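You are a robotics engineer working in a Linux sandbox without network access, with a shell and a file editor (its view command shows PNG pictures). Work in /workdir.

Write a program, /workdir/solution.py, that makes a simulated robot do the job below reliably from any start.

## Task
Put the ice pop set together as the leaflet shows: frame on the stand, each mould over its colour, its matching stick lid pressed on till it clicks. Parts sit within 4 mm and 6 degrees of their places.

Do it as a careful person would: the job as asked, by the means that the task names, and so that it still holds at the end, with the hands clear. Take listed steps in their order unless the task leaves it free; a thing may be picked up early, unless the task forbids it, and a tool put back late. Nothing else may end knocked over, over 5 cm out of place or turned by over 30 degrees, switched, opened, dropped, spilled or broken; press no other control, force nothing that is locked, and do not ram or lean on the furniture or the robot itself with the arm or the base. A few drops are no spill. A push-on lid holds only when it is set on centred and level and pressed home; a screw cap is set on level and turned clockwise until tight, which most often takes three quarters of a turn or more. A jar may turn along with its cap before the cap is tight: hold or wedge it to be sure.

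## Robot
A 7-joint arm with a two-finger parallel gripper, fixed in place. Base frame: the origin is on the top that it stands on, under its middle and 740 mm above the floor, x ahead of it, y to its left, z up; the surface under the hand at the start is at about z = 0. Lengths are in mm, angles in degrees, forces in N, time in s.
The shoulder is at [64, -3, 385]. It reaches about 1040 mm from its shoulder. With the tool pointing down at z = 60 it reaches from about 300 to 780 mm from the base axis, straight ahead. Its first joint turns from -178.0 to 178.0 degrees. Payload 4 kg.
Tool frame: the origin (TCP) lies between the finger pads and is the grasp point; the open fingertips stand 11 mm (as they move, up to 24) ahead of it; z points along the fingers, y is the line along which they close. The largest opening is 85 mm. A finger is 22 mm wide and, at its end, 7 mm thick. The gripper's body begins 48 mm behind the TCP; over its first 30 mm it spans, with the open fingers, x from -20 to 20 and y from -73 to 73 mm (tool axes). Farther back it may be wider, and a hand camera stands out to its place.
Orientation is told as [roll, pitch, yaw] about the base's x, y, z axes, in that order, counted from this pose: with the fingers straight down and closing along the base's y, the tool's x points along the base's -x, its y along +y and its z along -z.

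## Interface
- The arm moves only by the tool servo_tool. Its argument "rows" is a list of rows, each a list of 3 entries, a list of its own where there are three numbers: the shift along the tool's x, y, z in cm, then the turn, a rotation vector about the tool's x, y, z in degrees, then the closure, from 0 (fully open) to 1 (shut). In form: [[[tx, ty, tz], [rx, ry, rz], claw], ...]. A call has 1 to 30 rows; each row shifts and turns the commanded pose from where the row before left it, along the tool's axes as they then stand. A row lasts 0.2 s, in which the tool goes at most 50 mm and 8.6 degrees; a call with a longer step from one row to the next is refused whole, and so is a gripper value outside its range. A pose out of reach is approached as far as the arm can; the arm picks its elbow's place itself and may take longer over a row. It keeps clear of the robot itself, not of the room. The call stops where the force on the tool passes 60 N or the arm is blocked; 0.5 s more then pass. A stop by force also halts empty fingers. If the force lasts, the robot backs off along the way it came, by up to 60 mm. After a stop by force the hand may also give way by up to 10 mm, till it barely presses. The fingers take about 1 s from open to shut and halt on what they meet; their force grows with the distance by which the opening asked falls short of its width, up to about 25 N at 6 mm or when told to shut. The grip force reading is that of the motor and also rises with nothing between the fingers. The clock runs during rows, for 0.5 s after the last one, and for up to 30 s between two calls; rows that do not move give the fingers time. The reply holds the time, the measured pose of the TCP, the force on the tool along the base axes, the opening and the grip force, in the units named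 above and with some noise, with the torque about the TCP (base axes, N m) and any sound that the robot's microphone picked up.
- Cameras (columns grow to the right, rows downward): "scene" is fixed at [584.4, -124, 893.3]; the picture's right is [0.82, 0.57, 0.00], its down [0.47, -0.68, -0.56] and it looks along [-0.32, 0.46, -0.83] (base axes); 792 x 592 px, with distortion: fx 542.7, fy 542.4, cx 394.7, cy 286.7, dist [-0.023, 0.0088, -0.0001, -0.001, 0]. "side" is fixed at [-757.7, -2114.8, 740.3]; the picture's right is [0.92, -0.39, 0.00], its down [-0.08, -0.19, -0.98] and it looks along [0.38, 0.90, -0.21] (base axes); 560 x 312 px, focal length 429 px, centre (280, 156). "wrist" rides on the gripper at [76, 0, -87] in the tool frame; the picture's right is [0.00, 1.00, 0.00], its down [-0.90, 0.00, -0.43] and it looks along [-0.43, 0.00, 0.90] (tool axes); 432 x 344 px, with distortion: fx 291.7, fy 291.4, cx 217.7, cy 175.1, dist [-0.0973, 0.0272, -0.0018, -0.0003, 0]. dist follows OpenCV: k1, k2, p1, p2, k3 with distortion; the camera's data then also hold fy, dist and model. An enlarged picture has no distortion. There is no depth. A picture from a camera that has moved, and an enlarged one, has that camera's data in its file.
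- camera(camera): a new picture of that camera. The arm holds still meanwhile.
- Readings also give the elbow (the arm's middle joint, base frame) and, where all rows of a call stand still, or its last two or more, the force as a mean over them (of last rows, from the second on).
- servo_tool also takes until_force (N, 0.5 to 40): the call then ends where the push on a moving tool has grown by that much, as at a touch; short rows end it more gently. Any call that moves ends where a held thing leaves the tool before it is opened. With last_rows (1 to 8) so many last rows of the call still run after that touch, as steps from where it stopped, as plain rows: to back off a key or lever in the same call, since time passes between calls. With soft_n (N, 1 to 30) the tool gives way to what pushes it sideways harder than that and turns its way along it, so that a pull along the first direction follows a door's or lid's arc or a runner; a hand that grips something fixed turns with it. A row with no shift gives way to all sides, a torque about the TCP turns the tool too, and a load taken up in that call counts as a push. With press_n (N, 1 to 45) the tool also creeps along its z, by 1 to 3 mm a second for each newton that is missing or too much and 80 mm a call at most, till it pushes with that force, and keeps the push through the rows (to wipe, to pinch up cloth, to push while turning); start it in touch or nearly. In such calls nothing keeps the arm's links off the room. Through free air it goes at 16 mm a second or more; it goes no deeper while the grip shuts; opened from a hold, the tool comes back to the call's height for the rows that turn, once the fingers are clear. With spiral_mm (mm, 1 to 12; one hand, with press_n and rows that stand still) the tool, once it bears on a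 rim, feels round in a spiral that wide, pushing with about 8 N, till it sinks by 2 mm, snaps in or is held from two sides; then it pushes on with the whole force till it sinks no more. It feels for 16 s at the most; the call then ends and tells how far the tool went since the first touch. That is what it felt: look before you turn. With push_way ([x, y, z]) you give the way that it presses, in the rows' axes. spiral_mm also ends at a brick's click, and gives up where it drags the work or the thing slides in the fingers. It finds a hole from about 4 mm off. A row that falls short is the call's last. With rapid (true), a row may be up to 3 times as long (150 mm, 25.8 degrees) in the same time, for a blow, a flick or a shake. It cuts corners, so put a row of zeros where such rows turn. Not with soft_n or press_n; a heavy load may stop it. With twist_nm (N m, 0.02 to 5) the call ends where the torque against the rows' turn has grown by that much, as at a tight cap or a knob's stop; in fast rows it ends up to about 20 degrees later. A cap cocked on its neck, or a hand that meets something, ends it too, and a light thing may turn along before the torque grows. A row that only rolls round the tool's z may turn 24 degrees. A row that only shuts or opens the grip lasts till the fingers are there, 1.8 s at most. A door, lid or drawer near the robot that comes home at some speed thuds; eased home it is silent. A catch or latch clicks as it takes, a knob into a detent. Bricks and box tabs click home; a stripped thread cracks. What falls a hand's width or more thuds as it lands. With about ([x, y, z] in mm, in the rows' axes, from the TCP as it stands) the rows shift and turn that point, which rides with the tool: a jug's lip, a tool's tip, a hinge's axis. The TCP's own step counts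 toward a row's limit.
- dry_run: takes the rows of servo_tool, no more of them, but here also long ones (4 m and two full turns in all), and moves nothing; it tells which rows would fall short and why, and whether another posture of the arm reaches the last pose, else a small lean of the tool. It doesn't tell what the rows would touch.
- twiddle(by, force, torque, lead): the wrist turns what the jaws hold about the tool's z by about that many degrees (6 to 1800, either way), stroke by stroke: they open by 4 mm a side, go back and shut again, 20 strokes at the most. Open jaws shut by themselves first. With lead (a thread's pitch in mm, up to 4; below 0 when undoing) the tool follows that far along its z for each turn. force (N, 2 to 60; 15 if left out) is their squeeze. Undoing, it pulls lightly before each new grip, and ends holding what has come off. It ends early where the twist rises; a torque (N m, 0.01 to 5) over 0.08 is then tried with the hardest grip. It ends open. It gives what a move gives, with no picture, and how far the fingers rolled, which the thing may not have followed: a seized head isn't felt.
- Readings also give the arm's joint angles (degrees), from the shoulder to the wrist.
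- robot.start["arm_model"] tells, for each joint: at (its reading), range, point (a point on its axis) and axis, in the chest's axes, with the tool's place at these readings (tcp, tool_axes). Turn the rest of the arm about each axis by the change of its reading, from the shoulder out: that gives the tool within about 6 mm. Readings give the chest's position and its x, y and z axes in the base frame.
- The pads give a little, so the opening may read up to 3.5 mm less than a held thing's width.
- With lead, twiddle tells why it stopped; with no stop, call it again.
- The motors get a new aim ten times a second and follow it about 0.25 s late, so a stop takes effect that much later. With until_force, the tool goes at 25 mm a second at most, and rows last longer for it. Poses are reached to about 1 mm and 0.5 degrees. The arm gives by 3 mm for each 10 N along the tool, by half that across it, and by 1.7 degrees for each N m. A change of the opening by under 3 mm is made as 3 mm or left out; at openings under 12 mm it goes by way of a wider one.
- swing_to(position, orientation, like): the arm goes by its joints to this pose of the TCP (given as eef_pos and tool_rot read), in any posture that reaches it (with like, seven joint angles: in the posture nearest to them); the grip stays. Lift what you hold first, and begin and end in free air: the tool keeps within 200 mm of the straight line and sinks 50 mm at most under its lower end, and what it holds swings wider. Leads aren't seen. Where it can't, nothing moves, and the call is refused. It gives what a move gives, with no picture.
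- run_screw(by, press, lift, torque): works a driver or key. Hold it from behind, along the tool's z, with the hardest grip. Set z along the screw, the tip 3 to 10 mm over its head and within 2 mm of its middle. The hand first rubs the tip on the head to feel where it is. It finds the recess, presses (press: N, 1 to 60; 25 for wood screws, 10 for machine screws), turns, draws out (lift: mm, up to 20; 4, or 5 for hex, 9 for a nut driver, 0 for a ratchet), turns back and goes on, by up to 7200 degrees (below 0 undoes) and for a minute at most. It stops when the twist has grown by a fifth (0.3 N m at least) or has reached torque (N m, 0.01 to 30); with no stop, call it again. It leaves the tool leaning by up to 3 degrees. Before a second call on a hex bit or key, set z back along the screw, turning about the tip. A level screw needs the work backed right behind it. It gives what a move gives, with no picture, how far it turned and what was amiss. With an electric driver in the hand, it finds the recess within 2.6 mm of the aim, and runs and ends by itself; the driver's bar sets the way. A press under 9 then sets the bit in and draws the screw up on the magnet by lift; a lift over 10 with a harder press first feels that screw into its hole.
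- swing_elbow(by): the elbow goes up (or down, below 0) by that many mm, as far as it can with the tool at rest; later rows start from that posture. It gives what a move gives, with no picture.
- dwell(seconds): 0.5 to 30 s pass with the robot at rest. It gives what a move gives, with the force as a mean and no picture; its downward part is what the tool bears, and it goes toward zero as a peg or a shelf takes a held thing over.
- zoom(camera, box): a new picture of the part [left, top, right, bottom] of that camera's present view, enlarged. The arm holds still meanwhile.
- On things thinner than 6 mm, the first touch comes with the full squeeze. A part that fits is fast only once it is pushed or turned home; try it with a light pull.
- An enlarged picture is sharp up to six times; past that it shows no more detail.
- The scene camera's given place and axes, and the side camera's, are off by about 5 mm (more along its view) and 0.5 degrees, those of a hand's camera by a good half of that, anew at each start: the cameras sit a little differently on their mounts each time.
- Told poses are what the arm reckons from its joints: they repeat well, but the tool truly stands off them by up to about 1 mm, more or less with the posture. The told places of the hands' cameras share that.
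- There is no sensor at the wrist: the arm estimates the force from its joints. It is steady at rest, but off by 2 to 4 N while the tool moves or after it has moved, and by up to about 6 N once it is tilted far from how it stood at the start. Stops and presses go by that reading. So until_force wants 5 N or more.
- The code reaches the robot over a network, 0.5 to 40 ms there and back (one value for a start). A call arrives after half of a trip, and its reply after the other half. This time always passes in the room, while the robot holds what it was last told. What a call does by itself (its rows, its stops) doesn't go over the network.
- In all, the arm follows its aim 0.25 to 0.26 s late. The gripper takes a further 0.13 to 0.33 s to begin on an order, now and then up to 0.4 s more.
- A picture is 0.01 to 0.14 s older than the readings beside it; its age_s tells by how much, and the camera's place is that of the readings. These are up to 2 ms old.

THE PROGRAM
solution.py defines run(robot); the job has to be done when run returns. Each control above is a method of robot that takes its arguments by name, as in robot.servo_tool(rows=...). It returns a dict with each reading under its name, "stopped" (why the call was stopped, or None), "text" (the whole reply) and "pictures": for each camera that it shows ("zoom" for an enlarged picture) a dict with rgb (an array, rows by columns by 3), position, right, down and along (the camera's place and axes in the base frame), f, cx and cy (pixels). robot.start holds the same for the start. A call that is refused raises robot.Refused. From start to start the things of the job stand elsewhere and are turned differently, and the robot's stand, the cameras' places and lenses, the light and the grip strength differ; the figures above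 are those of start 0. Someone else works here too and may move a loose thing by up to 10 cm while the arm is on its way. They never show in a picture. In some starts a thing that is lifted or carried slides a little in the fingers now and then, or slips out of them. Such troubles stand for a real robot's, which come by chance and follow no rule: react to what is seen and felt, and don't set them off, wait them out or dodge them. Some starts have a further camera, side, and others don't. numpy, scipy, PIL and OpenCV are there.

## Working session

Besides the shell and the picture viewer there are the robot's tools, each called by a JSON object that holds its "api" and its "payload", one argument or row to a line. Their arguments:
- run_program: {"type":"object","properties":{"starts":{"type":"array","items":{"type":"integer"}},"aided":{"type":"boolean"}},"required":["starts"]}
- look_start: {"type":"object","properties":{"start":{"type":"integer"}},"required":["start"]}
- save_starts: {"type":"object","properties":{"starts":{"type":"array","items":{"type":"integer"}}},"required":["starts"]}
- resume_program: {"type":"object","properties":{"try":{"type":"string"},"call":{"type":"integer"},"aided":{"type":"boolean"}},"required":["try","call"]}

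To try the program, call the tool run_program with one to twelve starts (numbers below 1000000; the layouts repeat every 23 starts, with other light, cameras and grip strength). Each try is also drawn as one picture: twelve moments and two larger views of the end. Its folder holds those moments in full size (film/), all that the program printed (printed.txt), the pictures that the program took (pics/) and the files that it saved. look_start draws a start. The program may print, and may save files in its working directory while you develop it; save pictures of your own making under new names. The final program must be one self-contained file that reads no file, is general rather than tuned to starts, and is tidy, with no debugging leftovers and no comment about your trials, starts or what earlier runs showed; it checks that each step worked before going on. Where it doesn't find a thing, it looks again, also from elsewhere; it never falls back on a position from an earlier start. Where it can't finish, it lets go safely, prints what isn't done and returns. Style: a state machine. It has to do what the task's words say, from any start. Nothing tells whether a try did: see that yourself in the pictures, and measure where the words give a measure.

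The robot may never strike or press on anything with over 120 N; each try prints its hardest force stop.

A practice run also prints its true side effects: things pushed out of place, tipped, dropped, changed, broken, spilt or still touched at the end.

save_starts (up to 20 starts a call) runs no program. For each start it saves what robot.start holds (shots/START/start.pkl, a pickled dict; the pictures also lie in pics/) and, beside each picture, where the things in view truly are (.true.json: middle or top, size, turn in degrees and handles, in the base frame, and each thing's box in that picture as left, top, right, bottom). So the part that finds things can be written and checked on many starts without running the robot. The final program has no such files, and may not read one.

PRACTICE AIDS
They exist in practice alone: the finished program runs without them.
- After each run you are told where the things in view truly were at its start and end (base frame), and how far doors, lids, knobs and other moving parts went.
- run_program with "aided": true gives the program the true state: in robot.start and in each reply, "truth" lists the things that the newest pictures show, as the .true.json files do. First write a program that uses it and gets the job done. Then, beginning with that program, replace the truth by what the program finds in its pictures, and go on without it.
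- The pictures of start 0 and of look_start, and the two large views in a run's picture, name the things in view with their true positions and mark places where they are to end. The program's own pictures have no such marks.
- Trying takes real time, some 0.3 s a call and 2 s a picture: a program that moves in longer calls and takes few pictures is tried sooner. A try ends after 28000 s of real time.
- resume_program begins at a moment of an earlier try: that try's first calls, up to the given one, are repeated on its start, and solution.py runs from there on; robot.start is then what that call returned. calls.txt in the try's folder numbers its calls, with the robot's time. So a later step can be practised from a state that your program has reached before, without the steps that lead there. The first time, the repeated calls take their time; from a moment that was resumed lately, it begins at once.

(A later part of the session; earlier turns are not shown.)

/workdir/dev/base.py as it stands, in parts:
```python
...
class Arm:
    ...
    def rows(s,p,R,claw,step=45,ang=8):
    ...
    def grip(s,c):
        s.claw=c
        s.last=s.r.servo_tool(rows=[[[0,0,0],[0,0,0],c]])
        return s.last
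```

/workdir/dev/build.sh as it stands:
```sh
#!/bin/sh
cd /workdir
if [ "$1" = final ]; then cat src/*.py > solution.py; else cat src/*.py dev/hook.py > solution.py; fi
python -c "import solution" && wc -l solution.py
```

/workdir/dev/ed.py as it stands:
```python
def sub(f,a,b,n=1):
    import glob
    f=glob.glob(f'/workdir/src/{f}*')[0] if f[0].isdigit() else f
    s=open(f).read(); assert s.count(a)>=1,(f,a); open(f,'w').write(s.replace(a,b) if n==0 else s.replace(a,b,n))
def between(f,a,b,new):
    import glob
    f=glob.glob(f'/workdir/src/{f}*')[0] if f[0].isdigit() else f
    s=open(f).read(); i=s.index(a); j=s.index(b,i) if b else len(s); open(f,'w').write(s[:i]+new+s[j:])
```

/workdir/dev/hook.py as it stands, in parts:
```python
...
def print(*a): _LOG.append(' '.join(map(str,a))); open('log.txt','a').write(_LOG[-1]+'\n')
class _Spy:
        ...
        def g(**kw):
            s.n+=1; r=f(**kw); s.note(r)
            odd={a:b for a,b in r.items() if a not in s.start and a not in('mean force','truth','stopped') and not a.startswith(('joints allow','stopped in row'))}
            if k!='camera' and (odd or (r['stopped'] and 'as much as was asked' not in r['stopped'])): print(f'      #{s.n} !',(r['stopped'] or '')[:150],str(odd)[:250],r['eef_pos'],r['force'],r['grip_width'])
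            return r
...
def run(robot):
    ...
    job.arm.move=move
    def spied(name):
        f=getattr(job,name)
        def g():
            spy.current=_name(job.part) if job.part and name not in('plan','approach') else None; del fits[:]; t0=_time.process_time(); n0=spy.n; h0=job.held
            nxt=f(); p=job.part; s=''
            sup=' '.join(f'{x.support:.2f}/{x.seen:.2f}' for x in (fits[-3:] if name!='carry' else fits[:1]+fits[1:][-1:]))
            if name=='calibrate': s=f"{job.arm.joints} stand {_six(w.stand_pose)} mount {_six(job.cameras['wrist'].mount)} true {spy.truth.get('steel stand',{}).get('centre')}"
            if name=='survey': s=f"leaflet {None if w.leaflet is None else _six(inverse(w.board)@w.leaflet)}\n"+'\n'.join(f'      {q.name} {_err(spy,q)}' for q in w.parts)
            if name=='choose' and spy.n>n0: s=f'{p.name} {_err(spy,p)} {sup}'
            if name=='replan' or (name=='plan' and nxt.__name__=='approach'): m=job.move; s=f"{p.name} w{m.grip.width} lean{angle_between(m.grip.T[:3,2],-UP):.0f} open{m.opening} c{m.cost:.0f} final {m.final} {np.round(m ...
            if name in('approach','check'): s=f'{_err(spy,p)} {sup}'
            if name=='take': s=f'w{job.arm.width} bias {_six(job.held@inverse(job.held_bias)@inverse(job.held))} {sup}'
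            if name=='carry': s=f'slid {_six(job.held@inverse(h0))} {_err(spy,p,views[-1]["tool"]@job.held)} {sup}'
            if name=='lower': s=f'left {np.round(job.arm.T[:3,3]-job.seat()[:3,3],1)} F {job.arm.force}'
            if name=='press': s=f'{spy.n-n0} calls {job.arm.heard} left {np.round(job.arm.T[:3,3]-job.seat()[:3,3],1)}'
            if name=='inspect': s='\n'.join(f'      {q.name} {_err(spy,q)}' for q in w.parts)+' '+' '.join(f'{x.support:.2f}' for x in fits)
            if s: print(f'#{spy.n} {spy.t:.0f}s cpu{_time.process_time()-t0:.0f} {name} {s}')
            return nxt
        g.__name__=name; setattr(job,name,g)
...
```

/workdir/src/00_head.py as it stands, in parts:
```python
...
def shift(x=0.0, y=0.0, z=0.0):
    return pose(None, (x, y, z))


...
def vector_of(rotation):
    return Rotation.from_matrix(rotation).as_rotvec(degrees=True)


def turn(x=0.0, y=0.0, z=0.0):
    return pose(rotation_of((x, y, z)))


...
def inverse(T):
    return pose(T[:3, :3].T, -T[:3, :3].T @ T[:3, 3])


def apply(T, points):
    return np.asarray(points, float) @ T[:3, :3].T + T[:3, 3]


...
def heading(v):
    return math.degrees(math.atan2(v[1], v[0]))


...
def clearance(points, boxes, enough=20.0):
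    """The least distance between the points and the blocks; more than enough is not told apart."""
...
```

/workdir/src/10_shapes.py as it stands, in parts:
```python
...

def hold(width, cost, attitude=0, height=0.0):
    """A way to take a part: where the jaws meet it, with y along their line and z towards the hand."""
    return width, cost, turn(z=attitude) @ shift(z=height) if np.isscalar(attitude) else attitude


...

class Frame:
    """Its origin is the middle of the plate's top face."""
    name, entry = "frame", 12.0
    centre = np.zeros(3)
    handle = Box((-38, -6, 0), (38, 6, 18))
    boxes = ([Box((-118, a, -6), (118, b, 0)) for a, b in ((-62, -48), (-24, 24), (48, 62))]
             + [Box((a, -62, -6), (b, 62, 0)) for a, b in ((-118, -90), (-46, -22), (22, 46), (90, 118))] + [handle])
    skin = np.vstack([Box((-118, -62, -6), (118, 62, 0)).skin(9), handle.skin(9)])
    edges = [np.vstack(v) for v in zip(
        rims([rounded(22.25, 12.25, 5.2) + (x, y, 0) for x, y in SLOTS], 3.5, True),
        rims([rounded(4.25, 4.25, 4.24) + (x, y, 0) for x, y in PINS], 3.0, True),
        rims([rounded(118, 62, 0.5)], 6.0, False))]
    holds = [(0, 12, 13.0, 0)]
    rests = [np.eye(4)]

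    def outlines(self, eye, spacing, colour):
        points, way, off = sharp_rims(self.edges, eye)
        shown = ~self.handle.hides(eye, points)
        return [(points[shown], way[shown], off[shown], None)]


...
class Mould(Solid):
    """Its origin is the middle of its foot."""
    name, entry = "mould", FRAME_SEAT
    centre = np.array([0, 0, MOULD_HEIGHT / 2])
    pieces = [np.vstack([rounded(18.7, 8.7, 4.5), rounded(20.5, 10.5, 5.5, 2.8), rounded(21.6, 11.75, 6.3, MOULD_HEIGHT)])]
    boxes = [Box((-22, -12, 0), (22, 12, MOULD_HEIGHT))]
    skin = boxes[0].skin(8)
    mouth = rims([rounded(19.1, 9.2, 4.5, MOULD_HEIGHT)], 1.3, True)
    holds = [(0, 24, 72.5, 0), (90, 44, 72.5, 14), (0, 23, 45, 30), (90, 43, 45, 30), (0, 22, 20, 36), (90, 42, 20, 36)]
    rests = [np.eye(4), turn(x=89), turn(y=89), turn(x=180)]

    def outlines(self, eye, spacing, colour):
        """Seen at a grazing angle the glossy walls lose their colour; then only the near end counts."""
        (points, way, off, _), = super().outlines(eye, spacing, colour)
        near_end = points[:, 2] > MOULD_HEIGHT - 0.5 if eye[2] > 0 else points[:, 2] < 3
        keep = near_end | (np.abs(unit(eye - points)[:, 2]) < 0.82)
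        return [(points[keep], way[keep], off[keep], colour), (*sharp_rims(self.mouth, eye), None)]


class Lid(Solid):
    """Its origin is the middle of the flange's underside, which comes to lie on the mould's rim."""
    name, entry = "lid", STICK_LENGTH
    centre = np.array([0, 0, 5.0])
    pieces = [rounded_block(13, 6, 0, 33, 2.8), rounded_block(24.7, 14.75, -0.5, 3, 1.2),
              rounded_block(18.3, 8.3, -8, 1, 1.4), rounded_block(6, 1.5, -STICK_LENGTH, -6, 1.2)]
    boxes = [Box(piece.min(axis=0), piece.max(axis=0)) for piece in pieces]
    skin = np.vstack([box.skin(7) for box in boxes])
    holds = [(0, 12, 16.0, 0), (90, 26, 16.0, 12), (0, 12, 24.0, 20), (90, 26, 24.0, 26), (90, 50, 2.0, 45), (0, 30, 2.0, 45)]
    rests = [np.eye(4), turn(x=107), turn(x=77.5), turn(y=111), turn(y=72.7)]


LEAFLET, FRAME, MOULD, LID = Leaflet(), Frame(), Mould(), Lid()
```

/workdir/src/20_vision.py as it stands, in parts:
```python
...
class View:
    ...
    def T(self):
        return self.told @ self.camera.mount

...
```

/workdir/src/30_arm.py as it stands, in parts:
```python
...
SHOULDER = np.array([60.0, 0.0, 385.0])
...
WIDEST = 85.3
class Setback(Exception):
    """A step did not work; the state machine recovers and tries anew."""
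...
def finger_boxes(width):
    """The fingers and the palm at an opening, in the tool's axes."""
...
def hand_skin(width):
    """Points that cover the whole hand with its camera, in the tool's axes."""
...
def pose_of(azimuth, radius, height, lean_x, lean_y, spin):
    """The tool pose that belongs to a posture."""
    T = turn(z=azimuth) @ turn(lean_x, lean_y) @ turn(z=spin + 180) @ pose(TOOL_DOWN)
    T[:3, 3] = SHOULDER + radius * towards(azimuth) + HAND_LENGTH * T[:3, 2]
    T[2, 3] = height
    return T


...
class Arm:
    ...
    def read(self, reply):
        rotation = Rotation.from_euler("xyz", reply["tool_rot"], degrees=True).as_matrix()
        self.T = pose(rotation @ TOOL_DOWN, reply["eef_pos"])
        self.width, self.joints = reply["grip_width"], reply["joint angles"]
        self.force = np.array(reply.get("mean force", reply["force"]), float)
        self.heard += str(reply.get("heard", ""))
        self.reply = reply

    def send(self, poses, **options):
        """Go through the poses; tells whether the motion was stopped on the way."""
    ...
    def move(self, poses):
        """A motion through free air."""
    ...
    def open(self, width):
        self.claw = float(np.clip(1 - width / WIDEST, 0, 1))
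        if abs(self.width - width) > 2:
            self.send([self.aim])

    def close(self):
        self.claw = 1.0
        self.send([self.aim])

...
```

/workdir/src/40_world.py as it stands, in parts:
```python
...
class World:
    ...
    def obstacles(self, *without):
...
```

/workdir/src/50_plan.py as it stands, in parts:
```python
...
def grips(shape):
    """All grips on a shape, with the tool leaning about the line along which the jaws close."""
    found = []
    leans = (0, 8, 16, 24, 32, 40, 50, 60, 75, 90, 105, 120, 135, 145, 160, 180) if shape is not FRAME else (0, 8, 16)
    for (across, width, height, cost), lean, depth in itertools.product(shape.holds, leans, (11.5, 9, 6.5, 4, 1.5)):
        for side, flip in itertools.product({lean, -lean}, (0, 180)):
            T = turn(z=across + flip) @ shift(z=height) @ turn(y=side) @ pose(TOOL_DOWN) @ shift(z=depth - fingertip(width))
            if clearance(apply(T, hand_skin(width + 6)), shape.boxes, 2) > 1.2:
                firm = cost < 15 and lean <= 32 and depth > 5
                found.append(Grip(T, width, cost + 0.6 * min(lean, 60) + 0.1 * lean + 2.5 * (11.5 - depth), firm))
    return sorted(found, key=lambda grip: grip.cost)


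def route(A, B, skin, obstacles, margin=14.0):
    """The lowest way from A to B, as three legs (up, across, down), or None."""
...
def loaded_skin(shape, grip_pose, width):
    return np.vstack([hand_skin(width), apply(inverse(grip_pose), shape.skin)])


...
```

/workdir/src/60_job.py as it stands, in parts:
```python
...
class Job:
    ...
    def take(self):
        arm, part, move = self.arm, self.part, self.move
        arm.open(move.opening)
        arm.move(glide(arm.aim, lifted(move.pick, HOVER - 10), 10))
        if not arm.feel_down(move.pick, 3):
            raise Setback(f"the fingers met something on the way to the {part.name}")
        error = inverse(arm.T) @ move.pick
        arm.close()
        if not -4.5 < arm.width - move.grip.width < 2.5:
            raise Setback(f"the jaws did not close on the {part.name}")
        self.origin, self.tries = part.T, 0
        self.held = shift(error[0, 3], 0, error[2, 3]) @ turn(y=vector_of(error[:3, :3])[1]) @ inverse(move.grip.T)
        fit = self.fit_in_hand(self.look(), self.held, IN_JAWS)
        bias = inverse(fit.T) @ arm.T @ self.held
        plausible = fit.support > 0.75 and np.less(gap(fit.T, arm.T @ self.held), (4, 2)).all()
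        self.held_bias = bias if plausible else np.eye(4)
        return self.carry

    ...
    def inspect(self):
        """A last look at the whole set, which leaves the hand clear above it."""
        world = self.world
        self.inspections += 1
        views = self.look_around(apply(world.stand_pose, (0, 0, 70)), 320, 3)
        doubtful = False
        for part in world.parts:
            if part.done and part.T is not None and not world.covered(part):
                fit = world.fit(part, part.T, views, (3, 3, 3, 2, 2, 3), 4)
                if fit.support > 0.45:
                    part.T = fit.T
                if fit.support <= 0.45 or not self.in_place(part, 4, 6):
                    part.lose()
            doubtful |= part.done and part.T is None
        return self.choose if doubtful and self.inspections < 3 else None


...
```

```bash
cd /workdir && python - <<'E'
exec(open('/workdir/dev/ed.py').read())
between('10',"def hold(width",'class Frame','''# A part's holds are the ways to take it: the width, a cost, and where the jaws meet it, with y along
# their line and z towards the hand. Its rests are the attitudes in which it can lie. entry is how far
# above its place it is clear of what receives it.

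ACROSS = turn(z=90)


''')
sub('10','holds = [(0, 12, 13.0, 0)]','holds = [(12, 0, shift(z=13))]')
sub('10','''holds = [(0, 24, 72.5, 0), (90, 44, 72.5, 14), (0, 23, 45, 30), (90, 43, 45, 30), (0, 22, 20, 36), (90, 42, 20, 36)]''',
'''holds = [(24, 0, shift(z=72.5)), (44, 14, ACROSS @ shift(z=72.5)),
             (23, 30, shift(z=45)), (43, 30, ACROSS @ shift(z=45)),
             (22, 36, shift(z=20)), (42, 36, ACROSS @ shift(z=20))]''')
sub('10','''holds = [(0, 12, 16.0, 0), (90, 26, 16.0, 12), (0, 12, 24.0, 20), (90, 26, 24.0, 26), (90, 50, 2.0, 45), (0, 30, 2.0, 45)]''',
'''holds = [(12, 0, shift(z=16)), (26, 12, ACROSS @ shift(z=16)),              # by the handle
             (12, 20, shift(z=24)), (26, 26, ACROSS @ shift(z=24)),
             (30, 50, shift(z=2)), (50, 50, ACROSS @ shift(z=2)),               # round the flange
             (12, 45, ACROSS @ shift(z=-24)), (12, 55, ACROSS @ shift(z=-50))]  # by the stick
    holds += [(4, 80, turn(z=side) @ shift(y=reach, z=1.25) @ turn(x=-90))      # by the flange's edge
              for side, reach in ((0, 11.75), (90, 21.7), (180, 11.75), (270, 21.7))]''')
sub('50','for (across, width, height, cost), lean, depth in itertools.product(shape.holds, leans, (11.5, 9, 6.5, 4, 1.5)):','for (width, cost, hold), lean, depth in itertools.product(shape.holds, leans, (11.5, 9, 6.5, 4, 1.5)):')
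sub('50','T = turn(z=across + flip) @ shift(z=height) @ turn(y=side)','T = hold @ turn(z=flip) @ turn(y=side)')
sub('50','''            if clearance(apply(T, hand_skin(width + 6)), shape.boxes, 2) > 1.2:
''','''            if min(clearance(apply(T, hand_skin(width + 6)), shape.boxes, 2),
                   clearance(apply(inverse(T), shape.skin), finger_boxes(width + 6), 2)) > 1.2:
''')
sub('60','if not -4.5 < arm.width - move.grip.width < 2.5:','if not max(move.grip.width - 4.5, 1.2) < arm.width < move.grip.width + 2.5:')
E
python - <<'E'
exec(open('/workdir/dev/lib.py').read())
import collections
for s in (FRAME,MOULD,LID):
    t=time.time(); G=grips(s); print(s.name,len(G),collections.Counter((g.width,g.firm) for g in G),time.time()-t)
print([(np.round(g.T[:3,3]),g.cost) for g in grips(LID) if g.width==4])
E
(python dev/t4.py l 1 40 > /tmp/l1.txt &  python dev/t4.py l 2 40 > /tmp/l2.txt; wait); cat /tmp/l1.txt /tmp/l2.txt | cut -c1-190
```

```text
frame 42 Counter({(12, True): 22, (12, False): 20}) 0.02345108985900879
mould 1648 Counter({(23, False): 310, (43, False): 310, (42, False): 260, (22, False): 244, (44, False): 216, (24, False): 200, (24, True): 54, (44, True): 54}) 0.5938827991485596
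lid 1616 Counter({(12, False): 658, (26, False): 302, (30, False): 298, (50, False): 290, (12, True): 30, (26, True): 30, (4, False): 8}) 1.2977046966552734
[(array([ 0., 35.,  1.]), 105.0), (array([ 0., 35.,  1.]), 105.0), (array([-45.,   0.,   1.]), 105.0), (array([-45.,   0.,   1.]), 105.0), (array([ -0., -35.,   1.]), 105.0), (array([ -0., -35.,   1.]), 105.0), (array([45., -0.,  1.]), 105.0), (array([45., -0.,  1.]), 105.0)]
10 purple lid at [ -11. -321.   85.] axis -180/107: w12 h-27 lean105 tilt2 o34 c103 12s | w50 h13 lean50 tilt57 o72 c133 0s |
1 orange lid at [  75. -243.   85.] axis 105/107: w50 h15 lean40 tilt67 o72 c128 0s |
21 orange lid at [  83. -102.   27.] axis -170/107: w26 h16 lean90 tilt17 o48 c85 3s | w26 h29 lean50 tilt28 o48 c71 0s |
8 purple lid at [-119. -189.   27.] axis -148/107: w12 h-58 lean120 tilt13 o21 c134 6s | w50 h15 lean40 tilt67 o72 c116 0s |
13 purple lid at [  31. -362.   85.] axis 11/107: w26 h16 lean90 tilt17 o48 c86 6s | w26 h29 lean40 tilt38 o48 c63 0s |
10 orange lid at [  38. -154.   27.] axis -52/107: w12 h-24 lean90 tilt17 o34 c99 4s | w26 h22 lean75 tilt32 o48 c99 0s |
8 purple lid at [   0. -264.   85.] axis -173/107: w12 h-27 lean105 tilt2 o34 c102 11s | w50 h15 lean40 tilt67 o72 c116 0s |
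18 purple lid at [   5. -329.   85.] axis -10/107: w26 h16 lean90 tilt17 o48 c89 6s | w26 h31 lean32 tilt46 o48 c78 0s |
3 purple lid at [  -6. -270.   85.] axis 174/107: w12 h-27 lean105 tilt2 o34 c102 11s | w50 h15 lean40 tilt67 o72 c116 0s |
2 purple lid at [ -64. -161.   27.] axis -78/107: w50 h-0 lean105 tilt2 o72 c111 9s | w50 h9 lean60 tilt47 o72 c148 1s |
21 orange lid at [  19. -102.   27.] axis -55/107: w26 h22 lean75 tilt32 o48 c115 1s |
18 blue lid at [ -18. -248.   85.] axis 151/107: w12 h-32 lean120 tilt13 o34 c109 10s | w50 h15 lean40 tilt67 o72 c117 1s |
11 blue lid at [ -55. -227.   85.] axis 142/107: w12 h-32 lean120 tilt13 o34 c111 9s | w50 h15 lean40 tilt67 o72 c117 1s |
21 green lid at [  30. -149.   27.] axis 10/107: w12 h-54 lean105 tilt2 o34 c118 8s | w50 h9 lean60 tilt47 o72 c151 1s |
10 purple lid at [  27. -193.   85.] axis -102/107: w26 h16 lean90 tilt17 o48 c87 4s | w26 h29 lean50 tilt28 o48 c70 0s |
5 red lid at [ -90. -311.   85.] axis -96/107: w26 h22 lean75 tilt32 o48 c101 0s |
2 yellow lid at [   5. -269.   85.] axis 6/107: w12 h-24 lean90 tilt17 o34 c113 9s | w50 h13 lean50 tilt57 o72 c145 1s |
3 orange lid at [ 36. -41.  27.] axis -151/107: w12 h-27 lean105 tilt2 o34 c97 12s | w50 h15 lean40 tilt67 o72 c117 0s |
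18 orange lid at [ 33. -16.  27.] axis 98/107: w4 h1 lean90 tilt17 o26 c130 6s | w26 h30 lean16 tilt62 o48 c51 0s |
7 red lid at [ -81. -151.   27.] axis 153/107: w12 h-30 lean105 tilt2 o26 c152 3s | w26 h22 lean75 tilt32 o48 c100 1s |
21 orange lid at [  68. -118.   27.] axis -102/107: w26 h22 lean75 tilt32 o48 c99 1s |
1 blue lid at [ -80. -244.   85.] axis 10/107: w26 h16 lean90 tilt17 o48 c87 6s | w26 h31 lean32 tilt46 o48 c82 0s |
3 blue lid at [-129. -209.   27.] axis 36/107: w12 h-47 lean75 tilt32 o34 c111 7s | w50 h15 lean40 tilt67 o72 c125 0s |
12 green lid at [ 102. -237.   85.] axis -14/107: w50 h13 lean50 tilt57 o72 c127 0s |
17 green lid at [ -23. -118.   79.] axis 4/107: w26 h35 lean50 tilt57 o48 c84 1s |
16 red lid at [ -45. -288.   85.] axis 117/107: w50 h6 lean75 tilt32 o72 c147 1s |
12 yellow lid at [  97. -142.   27.] axis -89/107: w12 h-24 lean90 tilt17 o34 c100 1s | w26 h22 lean75 tilt32 o48 c96 0s |
18 yellow lid at [  57. -112.   27.] axis 170/107: w12 h-24 lean90 tilt17 o34 c98 1s | w26 h22 lean75 tilt32 o48 c96 0s |
16 blue lid at [ -31. -325.   85.] axis 2/107: w26 h16 lean90 tilt17 o48 c87 5s | w26 h32 lean60 tilt18 o48 c90 1s |
16 blue lid at [  -3. -197.   85.] axis -40/107: w50 h9 lean60 tilt47 o72 c150 0s |
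8 red lid at [ -20. -287.   85.] axis -154/107: w12 h-53 lean105 tilt2 o34 c113 1s | w26 h22 lean75 tilt32 o48 c99 0s |
6 orange lid at [ 85. -83.  27.] axis -19/107: w26 h22 lean75 tilt32 o48 c101 1s |
6 yellow lid at [  32. -156.   27.] axis 1/107: w4 h1 lean90 tilt17 o26 c113 7s | w26 h26 lean60 tilt18 o48 c84 1s |
12 purple lid at [  -9. -145.   27.] axis -121/107: w12 h-61 lean145 tilt38 o26 c133 7s | w50 h15 lean40 tilt67 o72 c116 1s |
1 purple lid at [ -65. -358.   85.] axis 48/107: w26 h16 lean90 tilt17 o48 c91 6s | w26 h31 lean32 tilt46 o48 c81 0s |
9 orange lid at [59. -5. 27.] axis 122/107: w26 h16 lean90 tilt17 o40 c103 2s | w26 h22 lean75 tilt32 o48 c100 1s |
12 purple lid at [ -49. -334.   85.] axis 66/107: w26 h22 lean75 tilt32 o48 c95 4s | w26 h31 lean32 tilt46 o48 c78 0s |
1 yellow lid at [  13. -160.   27.] axis 13/107: w4 h1 lean90 tilt17 o26 c139 5s | w26 h30 lean16 tilt62 o48 c51 0s |
7 purple lid at [ -62. -115.   79.] axis 17/107: w12 h-53 lean105 tilt2 o34 c113 11s | w50 h13 lean50 tilt57 o72 c135 1s |
5 purple lid at [  14. -312.   85.] axis -37/107: w26 h16 lean90 tilt17 o48 c88 6s | w26 h31 lean32 tilt46 o48 c81 0s |
bad 0 of 40
19 orange lid at [  36. -275.   85.] axis 172/107: w12 h-27 lean105 tilt2 o34 c104 8s | w50 h15 lean40 tilt67 o72 c117 0s |
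22 orange lid at [ 100. -247.   85.] axis -36/107: w12 h-21 lean75 tilt32 o34 c96 2s | w26 h22 lean75 tilt32 o48 c98 0s |
17 red lid at [  -3. -234.   85.] axis -127/107: w12 h-27 lean105 tilt2 o34 c103 1s | w26 h22 lean75 tilt32 o48 c99 0s |
7 green lid at [  84. -253.   85.] axis -83/107: w26 h22 lean75 tilt32 o48 c104 1s |
19 blue lid at [-129. -321.   27.] axis 91/107: w12 h-57 lean120 tilt13 o34 c116 7s | w50 h15 lean40 tilt67 o72 c117 0s |
10 green lid at [ 128. -216.   85.] axis 17/107: w26 h21 lean75 tilt32 o48 c97 0s |
11 green lid at [ 124. -226.   85.] axis 25/107: w26 h16 lean90 tilt17 o48 c87 5s | w26 h31 lean32 tilt46 o48 c79 0s |
5 yellow lid at [  59. -153.   27.] axis 151/107: w4 h1 lean90 tilt17 o26 c137 5s | w26 h30 lean16 tilt62 o48 c51 0s |
22 green lid at [  79. -320.   85.] axis 71/107: w26 h22 lean75 tilt32 o48 c104 0s |
13 blue lid at [ -33. -276.   85.] axis 3/107: w50 h9 lean60 tilt47 o72 c131 0s |
4 red lid at [ -56. -322.   85.] axis 166/107: w12 h-27 lean105 tilt2 o34 c110 3s | w26 h22 lean75 tilt32 o48 c100 1s |
2 blue lid at [ -60. -208.   85.] axis -50/107: w50 h9 lean60 tilt47 o72 c155 0s |
6 orange lid at [ 118. -195.   85.] axis 57/107: w26 h27 lean75 tilt32 o48 c88 0s |
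4 red lid at [ -73. -310.   85.] axis -66/107: w26 h22 lean75 tilt32 o48 c99 0s |
4 orange lid at [  72. -140.   27.] axis 37/107: w26 h22 lean75 tilt32 o48 c99 0s |
18 purple lid at [ -67. -336.   85.] axis 3/107: w26 h16 lean90 tilt17 o48 c89 5s | w26 h31 lean32 tilt46 o48 c78 0s |
21 yellow lid at [  10. -224.   85.] axis -120/107: w12 h-24 lean90 tilt17 o34 c105 12s | w50 h13 lean50 tilt57 o72 c138 1s |
19 green lid at [  23. -110.   27.] axis 73/107: w12 h-50 lean90 tilt17 o34 c111 11s | w50 h15 lean40 tilt67 o72 c126 0s |
10 blue lid at [ -88. -150.   27.] axis -170/107: w12 h-29 lean105 tilt2 o21 c139 7s | w50 h13 lean50 tilt57 o72 c133 1s |
14 yellow lid at [ 26. -95.  27.] axis -173/107: w12 h-27 lean105 tilt2 o34 c101 4s | w26 h22 lean75 tilt32 o48 c99 1s |
11 purple lid at [ -82. -156.   27.] axis 42/107: NONE 1s
17 green lid at [   8. -274.   85.] axis -137/107: w50 h15 lean40 tilt67 o72 c128 1s |
9 red lid at [  -7. -249.   85.] axis 74/107: w26 h22 lean75 tilt32 o48 c114 1s |
16 orange lid at [  51. -128.   27.] axis -160/107: w26 h16 lean90 tilt17 o40 c94 4s | w26 h29 lean50 tilt28 o48 c71 0s |
16 purple lid at [  42. -361.   85.] axis 120/107: w50 h13 lean50 tilt57 o59 c154 1s |
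11 orange lid at [ 26. -92.  27.] axis 133/107: w12 h-27 lean105 tilt2 o34 c101 12s | w50 h15 lean40 tilt67 o72 c117 1s |
21 blue lid at [ -86. -255.   85.] axis -19/107: w26 h16 lean90 tilt17 o48 c89 6s | w26 h29 lean40 tilt38 o48 c59 0s |
12 yellow lid at [  17. -128.   27.] axis -117/107: w12 h-35 lean135 tilt28 o34 c108 1s | w26 h22 lean75 tilt32 o48 c96 0s |
0 purple lid at [ -15. -334.   85.] axis -29/107: w50 h13 lean50 tilt57 o72 c127 0s |
9 blue lid at [ -66. -214.   85.] axis -118/107: w12 h-27 lean105 tilt2 o34 c106 12s | w50 h13 lean50 tilt57 o72 c133 1s |
12 red lid at [ -90. -317.   85.] axis -117/107: w12 h-35 lean135 tilt28 o34 c116 1s | w26 h22 lean75 tilt32 o48 c98 0s |
11 purple lid at [  18. -317.   85.] axis -122/107: w50 h14 lean32 tilt75 o72 c132 1s |
9 yellow lid at [ -24. -203.   85.] axis 160/107: w12 h-27 lean105 tilt2 o34 c102 4s | w26 h22 lean75 tilt32 o48 c99 1s |
0 orange lid at [  48. -199.   85.] axis -27/107: w26 h22 lean75 tilt32 o48 c100 1s |
21 green lid at [ -57. -147.   27.] axis -175/107: w12 h-61 lean135 tilt28 o26 c125 7s | w50 h15 lean40 tilt67 o72 c117 1s |
12 red lid at [  17. -259.   85.] axis -50/107: w50 h6 lean75 tilt32 o72 c164 1s |
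1 purple lid at [ -13. -296.   85.] axis -177/107: w12 h-27 lean105 tilt2 o34 c103 12s | w50 h15 lean40 tilt67 o72 c116 0s |
4 orange lid at [  75. -235.   85.] axis 20/107: w26 h22 lean75 tilt32 o48 c99 0s |
15 red lid at [ 38. -80.  27.] axis 40/107: w26 h22 lean75 tilt32 o48 c97 0s |
16 purple lid at [  -5. -205.   85.] axis -21/107: w26 h16 lean90 tilt17 o48 c86 7s | w26 h29 lean40 tilt38 o48 c63 0s |
bad 1 of 40
```

```bash
cd /workdir && python - <<'E'
exec(open('/workdir/dev/ed.py').read())
sub('/workdir/dev/hook.py','''    def spied(name):''','''    rng=np.random.default_rng(int(robot.start['pictures']['scene']['rgb'].astype(np.int64).sum())+DROP_SEED); dropped=set(); ot=job.travel
    def travel(target):
        p=job.part
        if job.held is None or p.name in dropped or not job.move.final: return ot(target)
        dropped.add(p.name)
        if rng.random()>=DROP.get(p.shape.name,0): return ot(target)
        legs=route(job.arm.aim,target,loaded_skin(p.shape,inverse(job.held),job.move.grip.width),w.obstacles(p))
        poses=sum(legs,[]); k=int(rng.integers(max(0,len(legs[0])-2),len(poses)-2)); rows=[]; arm=job.arm
        for i,T in enumerate(poses[:k+3]):
            step,arm.aim=inverse(arm.aim)@T,T
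            rows.append([(step[:3,3]/10).tolist(),vector_of(step[:3,:3]).tolist(),1.0 if i<k else 1-(job.move.grip.width+14)/WIDEST])
        for i in range(0,len(rows),30): arm.read(spy.servo_tool(rows=rows[i:i+30]))
        arm.aim=arm.T; arm.claw=1-(job.move.grip.width+14)/WIDEST; arm.send([arm.aim]*3); arm.close()
        raise Setback(f'INJECTED drop of {p.name} at row {k} of {len(poses)}')
    job.travel=travel
    def spied(name):''')
sub('/workdir/dev/hook.py','_LOG=[]\n','_LOG=[]; DROP={"lid":0.7}; DROP_SEED=0\n')
# D: end clear
sub('60','''        return self.choose if doubtful and self.inspections < 3 else None
''','''        return self.choose if doubtful and self.inspections < 3 else self.withdraw

    def withdraw(self):
        self.travel(pose_of(heading(self.world.stand_pose[:3, 3] - SHOULDER), 420, 330, 0, 0, 0))
''')
sub('60','"""A last look at the whole set, which leaves the hand clear above it."""','"""A last look at the whole set."""')
E
dev/build.sh
```

```text
1720 solution.py
```

{"api": "run_program", "payload": {
  "starts": [2,3,4,5,6,7,12,16],
  "aided": true
}}

```text
start 2: the program ran to its end; ended at 569 s after 464 calls; force stops 0; side effects: none; picture: runs/012_start2/film.png
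truly, at the start (base frame, mm): white frame middle [405.0, 370.0, 34.0], turned -90.0 degrees; red pop mould middle [469.0, 727.0, 57.0], turned -34.0 degrees; orange pop mould middle [184.0, 673.0, 57.0], turned 129.0 degrees; yellow pop mould middle [435.0, 629.0, 57.0], turned -4.0 degrees; green pop mould middle [357.0, 665.0, 57.0], turned 91.0 degrees; blue pop mould middle [353.0, 741.0, 57.0], turned -107.0 degrees; purple pop mould middle [168.0, 527.0, 57.0], turned 72.0 degrees; red stick lid middle [245.0, 50.0, 66.0], turned -90.0 degrees; orange stick lid middle [395.0, 135.0, 66.0], turned -90.0 degrees; yellow stick lid middle [320.0, 135.0, 66.0], turned -90.0 degrees; green stick lid middle [395.0, 50.0, 66.0], turned -90.0 degrees; blue stick lid middle [245.0, 135.0, 66.0], turned -90.0 degrees; purple stick lid middle [320.0, 50.0, 66.0], turned -90.0 degrees; steel stand middle [225.0, 370.0, 43.0], turned -90.0 degrees; grey prep board middle [300.0, 370.0, 36.0], turned -90.0 degrees; leaflet middle [596.0, 462.0, 133.0], turned -90.0 degrees
truly, at the end (base frame, mm): white frame middle [225.0, 371.0, 72.0], turned -90.0 degrees; red pop mould middle [262.0, 439.0, 65.0], turned -90.0 degrees; orange pop mould middle [261.0, 372.0, 65.0], turned 90.0 degrees; yellow pop mould middle [262.0, 302.0, 65.0], turned 90.0 degrees; green pop mould middle [189.0, 439.0, 65.0], turned 90.0 degrees; blue pop mould middle [188.0, 371.0, 65.0], turned -90.0 degrees; purple pop mould middle [189.0, 304.0, 65.0], turned 90.0 degrees; red stick lid middle [318.0, 355.0, 37.0], turned 18.0 degrees; orange stick lid middle [261.0, 372.0, 94.0], turned 90.0 degrees; yellow stick lid middle [262.0, 302.0, 94.0], turned -90.0 degrees; green stick lid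 middle [395.0, 50.0, 66.0], turned -90.0 degrees; blue stick lid middle [245.0, 135.0, 66.0], turned -90.0 degrees; purple stick lid middle [320.0, 50.0, 66.0], turned -90.0 degrees; steel stand middle [225.0, 370.0, 43.0], turned -90.0 degrees; grey prep board middle [300.0, 370.0, 36.0], turned -90.0 degrees; leaflet middle [596.0, 462.0, 133.0], turned -90.0 degrees
Not done: red lid, purple lid, blue lid, green lid

start 3: the program ran to its end; ended at 1157 s after 761 calls; force stops 0; side effects: none; picture: runs/012_start3/film.png
truly, at the start (base frame, mm): white frame middle [455.0, 220.0, 34.0], turned -90.0 degrees; red pop mould middle [370.0, 455.0, 57.0], turned -90.0 degrees; orange pop mould middle [196.0, 472.0, 57.0], turned -137.0 degrees; yellow pop mould middle [526.0, 459.0, 57.0], turned 162.0 degrees; green pop mould middle [438.0, 601.0, 57.0], turned -74.0 degrees; blue pop mould middle [336.0, 617.0, 57.0], turned 61.0 degrees; purple pop mould middle [261.0, 617.0, 57.0], turned -142.0 degrees; red stick lid middle [295.0, -100.0, 66.0], turned -90.0 degrees; orange stick lid middle [445.0, -15.0, 66.0], turned -90.0 degrees; yellow stick lid middle [370.0, -15.0, 66.0], turned -90.0 degrees; green stick lid middle [445.0, -100.0, 66.0], turned -90.0 degrees; blue stick lid middle [295.0, -15.0, 66.0], turned -90.0 degrees; purple stick lid middle [370.0, -100.0, 66.0], turned -90.0 degrees; steel stand middle [275.0, 220.0, 43.0], turned -90.0 degrees
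truly, at the end (base frame, mm): white frame middle [276.0, 220.0, 72.0], turned -90.0 degrees; red pop mould middle [310.0, 289.0, 65.0], turned -90.0 degrees; orange pop mould middle [311.0, 219.0, 65.0], turned -90.0 degrees; yellow pop mould middle [313.0, 153.0, 65.0], turned -90.0 degrees; green pop mould middle [241.0, 287.0, 65.0], turned -90.0 degrees; blue pop mould middle [239.0, 221.0, 65.0], turned 90.0 degrees; purple pop mould middle [239.0, 153.0, 65.0], turned -90.0 degrees; red stick lid middle [310.0, 289.0, 94.0], turned 90.0 degrees; orange stick lid middle [311.0, 219.0, 94.0], turned -90.0 degrees; yellow stick lid middle [313.0, 153.0, 94.0], turned -90.0 degrees; green stick lid middle [241.0, 287.0, 94.0], turned 91.0 degrees; blue stick lid middle [239.0, 221.0, 95.0], turned 90.0 degrees; purple stick lid middle [282.0, 149.0, 87.0], turned 92.0 degrees; steel stand middle [275.0, 220.0, 43.0], turned -90.0 degrees; grey prep board middle [350.0, 220.0, 36.0], turned -90.0 degrees; leaflet middle [663.0, 222.0, 133.0], turned -89.0 degrees
Not done: blue mould, purple lid, blue lid

start 4: the program ran to its end; ended at 497 s after 371 calls; force stops 0; side effects: none; picture: runs/012_start4/film.png
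truly, at the start (base frame, mm): white frame middle [455.0, 320.0, 34.0], turned -90.0 degrees; red pop mould middle [495.0, 581.0, 57.0], turned 102.0 degrees; orange pop mould middle [252.0, 543.0, 57.0], turned 88.0 degrees; yellow pop mould middle [506.0, 647.0, 57.0], turned 100.0 degrees; green pop mould middle [384.0, 689.0, 57.0], turned 23.0 degrees; blue pop mould middle [466.0, 699.0, 57.0], turned -174.0 degrees; purple pop mould middle [219.0, 599.0, 57.0], turned 166.0 degrees; red stick lid middle [295.0, 0.0, 66.0], turned -90.0 degrees; orange stick lid middle [445.0, 85.0, 66.0], turned -90.0 degrees; yellow stick lid middle [370.0, 85.0, 66.0], turned -90.0 degrees; green stick lid middle [445.0, 0.0, 66.0], turned -90.0 degrees; blue stick lid middle [295.0, 85.0, 66.0], turned -90.0 degrees; purple stick lid middle [370.0, 0.0, 66.0], turned -90.0 degrees; leaflet middle [654.0, 337.0, 133.0], turned -91.0 degrees; grey prep board middle [350.0, 320.0, 36.0], turned -90.0 degrees
truly, at the end (base frame, mm): white frame middle [275.0, 320.0, 72.0], turned -90.0 degrees; red pop mould middle [313.0, 387.0, 65.0], turned 90.0 degrees; orange pop mould middle [312.0, 319.0, 65.0], turned 90.0 degrees; yellow pop mould middle [311.0, 250.0, 65.0], turned 90.0 degrees; green pop mould middle [239.0, 387.0, 65.0], turned 89.0 degrees; blue pop mould middle [240.0, 319.0, 65.0], turned 89.0 degrees; purple pop mould middle [239.0, 253.0, 65.0], turned 89.0 degrees; red stick lid middle [313.0, 387.0, 94.0], turned -90.0 degrees; orange stick lid middle [312.0, 319.0, 94.0], turned -90.0 degrees; yellow stick lid middle [311.0, 250.0, 94.0], turned -91.0 degrees; green stick lid middle [239.0, 387.0, 94.0], turned 90.0 degrees; blue stick lid middle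 [240.0, 319.0, 94.0], turned -91.0 degrees; purple stick lid middle [239.0, 253.0, 94.0], turned 90.0 degrees; steel stand middle [275.0, 320.0, 43.0], turned -90.0 degrees; grey prep board middle [350.0, 320.0, 36.0], turned -90.0 degrees; leaflet middle [654.0, 337.0, 133.0], turned -91.0 degrees
The ice pop set is put together.

start 5: the program ran to its end; ended at 531 s after 383 calls; force stops 0; side effects: none; picture: runs/012_start5/film.png
truly, at the start (base frame, mm): white frame middle [455.0, 220.0, 34.0], turned -90.0 degrees; red pop mould middle [306.0, 590.0, 57.0], turned 127.0 degrees; orange pop mould middle [215.0, 435.0, 57.0], turned -158.0 degrees; yellow pop mould middle [445.0, 621.0, 57.0], turned 80.0 degrees; green pop mould middle [518.0, 502.0, 57.0], turned -166.0 degrees; blue pop mould middle [372.0, 591.0, 57.0], turned -166.0 degrees; purple pop mould middle [227.0, 513.0, 57.0], turned 2.0 degrees; red stick lid middle [295.0, -100.0, 66.0], turned -90.0 degrees; orange stick lid middle [445.0, -15.0, 66.0], turned -90.0 degrees; yellow stick lid middle [370.0, -15.0, 66.0], turned -90.0 degrees; green stick lid middle [445.0, -100.0, 66.0], turned -90.0 degrees; blue stick lid middle [295.0, -15.0, 66.0], turned -90.0 degrees; purple stick lid middle [370.0, -100.0, 66.0], turned -90.0 degrees; steel stand middle [275.0, 220.0, 43.0], turned -90.0 degrees; grey prep board middle [350.0, 220.0, 36.0], turned -90.0 degrees
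truly, at the end (base frame, mm): white frame middle [276.0, 221.0, 72.0], turned -90.0 degrees; red pop mould middle [312.0, 290.0, 65.0], turned 90.0 degrees; orange pop mould middle [313.0, 222.0, 65.0], turned -90.0 degrees; yellow pop mould middle [312.0, 152.0, 65.0], turned 90.0 degrees; green pop mould middle [240.0, 289.0, 65.0], turned -90.0 degrees; blue pop mould middle [241.0, 222.0, 65.0], turned -90.0 degrees; purple pop mould middle [241.0, 154.0, 65.0], turned 90.0 degrees; red stick lid middle [312.0, 290.0, 94.0], turned 90.0 degrees; orange stick lid middle [313.0, 222.0, 94.0], turned 90.0 degrees; yellow stick lid middle [312.0, 152.0, 94.0], turned 91.0 degrees; green stick lid middle [240.0, 289.0, 94.0], turned 89.0 degrees; blue stick lid middle [241.0, 222.0, 94.0], turned -89.0 degrees; purple stick lid middle [241.0, 154.0, 94.0], turned 90.0 degrees; steel stand middle [275.0, 220.0, 43.0], turned -90.0 degrees; grey prep board middle [350.0, 220.0, 36.0], turned -90.0 degrees; leaflet middle [659.0, 181.0, 133.0], turned -88.0 degrees
The ice pop set is put together.

start 6: the program ran to its end; ended at 850 s after 590 calls; force stops 0; side effects: none; picture: runs/012_start6/film.png
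truly, at the start (base frame, mm): white frame middle [619.0, 46.0, 34.0], turned -135.0 degrees; red pop mould middle [725.0, 272.0, 57.0], turned -135.0 degrees; orange pop mould middle [603.0, 393.0, 57.0], turned 62.0 degrees; yellow pop mould middle [635.0, 269.0, 57.0], turned 35.0 degrees; green pop mould middle [788.0, 433.0, 57.0], turned 29.0 degrees; blue pop mould middle [964.0, 189.0, 11.0], turned 58.0 degrees; purple pop mould middle [672.0, 325.0, 57.0], turned -135.0 degrees; red stick lid middle [279.0, -67.0, 66.0], turned -135.0 degrees; orange stick lid middle [445.0, -113.0, 66.0], turned -135.0 degrees; yellow stick lid middle [392.0, -60.0, 66.0], turned -135.0 degrees; green stick lid middle [385.0, -173.0, 66.0], turned -135.0 degrees; blue stick lid middle [339.0, -7.0, 66.0], turned -135.0 degrees; purple stick lid middle [332.0, -120.0, 66.0], turned -135.0 degrees; leaflet middle [713.0, -146.0, 133.0], turned -133.0 degrees; grey prep board middle [544.0, 120.0, 36.0], turned -135.0 degrees; steel stand middle [491.0, 173.0, 43.0], turned -135.0 degrees
truly, at the end (base frame, mm): white frame middle [492.0, 173.0, 72.0], turned -135.0 degrees; red pop mould middle [566.0, 195.0, 65.0], turned -135.0 degrees; orange pop mould middle [518.0, 147.0, 65.0], turned 45.0 degrees; yellow pop mould middle [470.0, 100.0, 65.0], turned 45.0 degrees; green pop mould middle [515.0, 247.0, 65.0], turned 45.0 degrees; blue pop mould middle [467.0, 200.0, 65.0], turned -135.0 degrees; purple pop mould middle [418.0, 150.0, 65.0], turned -135.0 degrees; red stick lid middle [566.0, 195.0, 94.0], turned -136.0 degrees; orange stick lid middle [518.0, 147.0, 94.0], turned -135.0 degrees; yellow stick lid middle [470.0, 100.0, 94.0], turned 45.0 degrees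; green stick lid middle [537.0, -62.0, 44.0], turned 87.0 degrees; blue stick lid middle [570.0, -75.0, 34.0], turned -144.0 degrees; purple stick lid middle [331.0, -121.0, 66.0], turned -135.0 degrees; steel stand middle [491.0, 173.0, 43.0], turned -135.0 degrees; grey prep board middle [545.0, 120.0, 36.0], turned -135.0 degrees
Not done: purple lid, blue lid, green lid

start 7: the program ran to its end; ended at 775 s after 544 calls; force stops 0; side effects: none; picture: runs/012_start7/film.png
truly, at the start (base frame, mm): white frame middle [455.0, 370.0, 34.0], turned -90.0 degrees; red pop mould middle [370.0, 605.0, 57.0], turned -90.0 degrees; orange pop mould middle [259.0, 690.0, 57.0], turned -120.0 degrees; yellow pop mould middle [466.0, 760.0, 57.0], turned 22.0 degrees; green pop mould middle [345.0, 774.0, 57.0], turned 165.0 degrees; blue pop mould middle [502.0, 681.0, 57.0], turned -146.0 degrees; purple pop mould middle [205.0, 539.0, 57.0], turned 130.0 degrees; red stick lid middle [295.0, 50.0, 66.0], turned -90.0 degrees; orange stick lid middle [445.0, 135.0, 66.0], turned -90.0 degrees; yellow stick lid middle [370.0, 135.0, 66.0], turned -90.0 degrees; green stick lid middle [445.0, 50.0, 66.0], turned -90.0 degrees; blue stick lid middle [295.0, 135.0, 66.0], turned -90.0 degrees; purple stick lid middle [370.0, 50.0, 66.0], turned -90.0 degrees; grey prep board middle [350.0, 370.0, 36.0], turned -90.0 degrees; steel stand middle [275.0, 370.0, 43.0], turned -90.0 degrees; leaflet middle [663.0, 392.0, 133.0], turned -90.0 degrees
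truly, at the end (base frame, mm): white frame middle [276.0, 370.0, 72.0], turned -90.0 degrees; red pop mould middle [312.0, 439.0, 65.0], turned -90.0 degrees; orange pop mould middle [311.0, 371.0, 65.0], turned -90.0 degrees; yellow pop mould middle [312.0, 302.0, 65.0], turned 90.0 degrees; green pop mould middle [240.0, 439.0, 65.0], turned 90.0 degrees; blue pop mould middle [241.0, 371.0, 65.0], turned -90.0 degrees; purple pop mould middle [240.0, 303.0, 65.0], turned 90.0 degrees; red stick lid middle [312.0, 439.0, 94.0], turned -90.0 degrees; orange stick lid middle [311.0, 371.0, 94.0], turned -90.0 degrees; yellow stick lid middle [312.0, 302.0, 94.0], turned -90.0 degrees; green stick lid middle [240.0, 439.0, 94.0], turned -90.0 degrees; blue stick lid middle [241.0, 371.0, 94.0], turned -90.0 degrees; purple stick lid middle [240.0, 303.0, 94.0], turned 89.0 degrees; steel stand middle [275.0, 370.0, 43.0], turned -90.0 degrees; grey prep board middle [350.0, 370.0, 36.0], turned -90.0 degrees
The ice pop set is put together.

start 12: the program ran to its end; ended at 802 s after 582 calls; force stops 0; side effects: none; picture: runs/012_start12/film.png
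truly, at the start (base frame, mm): white frame middle [405.0, 270.0, 34.0], turned -90.0 degrees; red pop mould middle [373.0, 640.0, 57.0], turned -81.0 degrees; orange pop mould middle [194.0, 560.0, 57.0], turned -88.0 degrees; yellow pop mould middle [439.0, 547.0, 57.0], turned -40.0 degrees; green pop mould middle [290.0, 677.0, 57.0], turned -151.0 degrees; blue pop mould middle [465.0, 632.0, 57.0], turned 178.0 degrees; purple pop mould middle [169.0, 476.0, 57.0], turned 156.0 degrees; red stick lid middle [245.0, -50.0, 66.0], turned -90.0 degrees; orange stick lid middle [395.0, 35.0, 66.0], turned -90.0 degrees; yellow stick lid middle [320.0, 35.0, 66.0], turned -90.0 degrees; green stick lid middle [395.0, -50.0, 66.0], turned -90.0 degrees; blue stick lid middle [245.0, 35.0, 66.0], turned -90.0 degrees; purple stick lid middle [320.0, -50.0, 66.0], turned -90.0 degrees; steel stand middle [225.0, 270.0, 43.0], turned -90.0 degrees; grey prep board middle [300.0, 270.0, 36.0], turned -90.0 degrees; leaflet middle [605.0, 278.0, 133.0], turned -93.0 degrees
truly, at the end (base frame, mm): white frame middle [225.0, 269.0, 72.0], turned -90.0 degrees; red pop mould middle [262.0, 338.0, 65.0], turned -90.0 degrees; orange pop mould middle [261.0, 270.0, 65.0], turned -90.0 degrees; yellow pop mould middle [262.0, 201.0, 65.0], turned -90.0 degrees; green pop mould middle [189.0, 336.0, 65.0], turned -90.0 degrees; blue pop mould middle [190.0, 271.0, 65.0], turned 90.0 degrees; purple pop mould middle [189.0, 203.0, 65.0], turned 90.0 degrees; red stick lid middle [262.0, 338.0, 94.0], turned 89.0 degrees; orange stick lid middle [261.0, 270.0, 94.0], turned -90.0 degrees; yellow stick lid middle [262.0, 201.0, 94.0], turned -90.0 degrees; green stick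 lid middle [189.0, 336.0, 94.0], turned -90.0 degrees; blue stick lid middle [190.0, 271.0, 94.0], turned -89.0 degrees; purple stick lid middle [189.0, 203.0, 94.0], turned 90.0 degrees; steel stand middle [225.0, 270.0, 43.0], turned -90.0 degrees; grey prep board middle [300.0, 270.0, 36.0], turned -90.0 degrees; leaflet middle [613.0, 277.0, 133.0], turned -93.0 degrees
The ice pop set is put together.

start 16: the program ran to its end; ended at 482 s after 358 calls; force stops 0; side effects: none; picture: runs/012_start16/film.png
truly, at the start (base frame, mm): white frame middle [455.0, 320.0, 34.0], turned -90.0 degrees; red pop mould middle [511.0, 585.0, 57.0], turned 92.0 degrees; orange pop mould middle [224.0, 539.0, 57.0], turned 147.0 degrees; yellow pop mould middle [445.0, 555.0, 57.0], turned -90.0 degrees; green pop mould middle [502.0, 711.0, 57.0], turned 133.0 degrees; blue pop mould middle [321.0, 673.0, 57.0], turned 151.0 degrees; purple pop mould middle [295.0, 555.0, 57.0], turned -90.0 degrees; red stick lid middle [295.0, 0.0, 66.0], turned -90.0 degrees; orange stick lid middle [445.0, 85.0, 66.0], turned -90.0 degrees; yellow stick lid middle [370.0, 85.0, 66.0], turned -90.0 degrees; green stick lid middle [445.0, 0.0, 66.0], turned -90.0 degrees; blue stick lid middle [295.0, 85.0, 66.0], turned -90.0 degrees; purple stick lid middle [370.0, 0.0, 66.0], turned -90.0 degrees; steel stand middle [275.0, 320.0, 43.0], turned -90.0 degrees; grey prep board middle [350.0, 320.0, 36.0], turned -90.0 degrees
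truly, at the end (base frame, mm): white frame middle [275.0, 321.0, 72.0], turned -90.0 degrees; red pop mould middle [311.0, 387.0, 65.0], turned 90.0 degrees; orange pop mould middle [311.0, 321.0, 65.0], turned 90.0 degrees; yellow pop mould middle [311.0, 251.0, 65.0], turned -91.0 degrees; green pop mould middle [239.0, 389.0, 65.0], turned 90.0 degrees; blue pop mould middle [240.0, 321.0, 65.0], turned 90.0 degrees; purple pop mould middle [238.0, 254.0, 65.0], turned -90.0 degrees; red stick lid middle [311.0, 387.0, 94.0], turned -90.0 degrees; orange stick lid middle [311.0, 321.0, 94.0], turned -90.0 degrees; yellow stick lid middle [311.0, 251.0, 94.0], turned -91.0 degrees; green stick lid middle [239.0, 389.0, 94.0], turned 90.0 degrees; blue stick lid middle [286.0, 271.0, 97.0], turned -74.0 degrees; purple stick lid middle [238.0, 254.0, 94.0], turned -91.0 degrees; steel stand middle [275.0, 320.0, 43.0], turned -90.0 degrees; grey prep board middle [350.0, 320.0, 36.0], turned -90.0 degrees; leaflet middle [663.0, 266.0, 133.0], turned -89.0 degrees
Not done: blue lid
```

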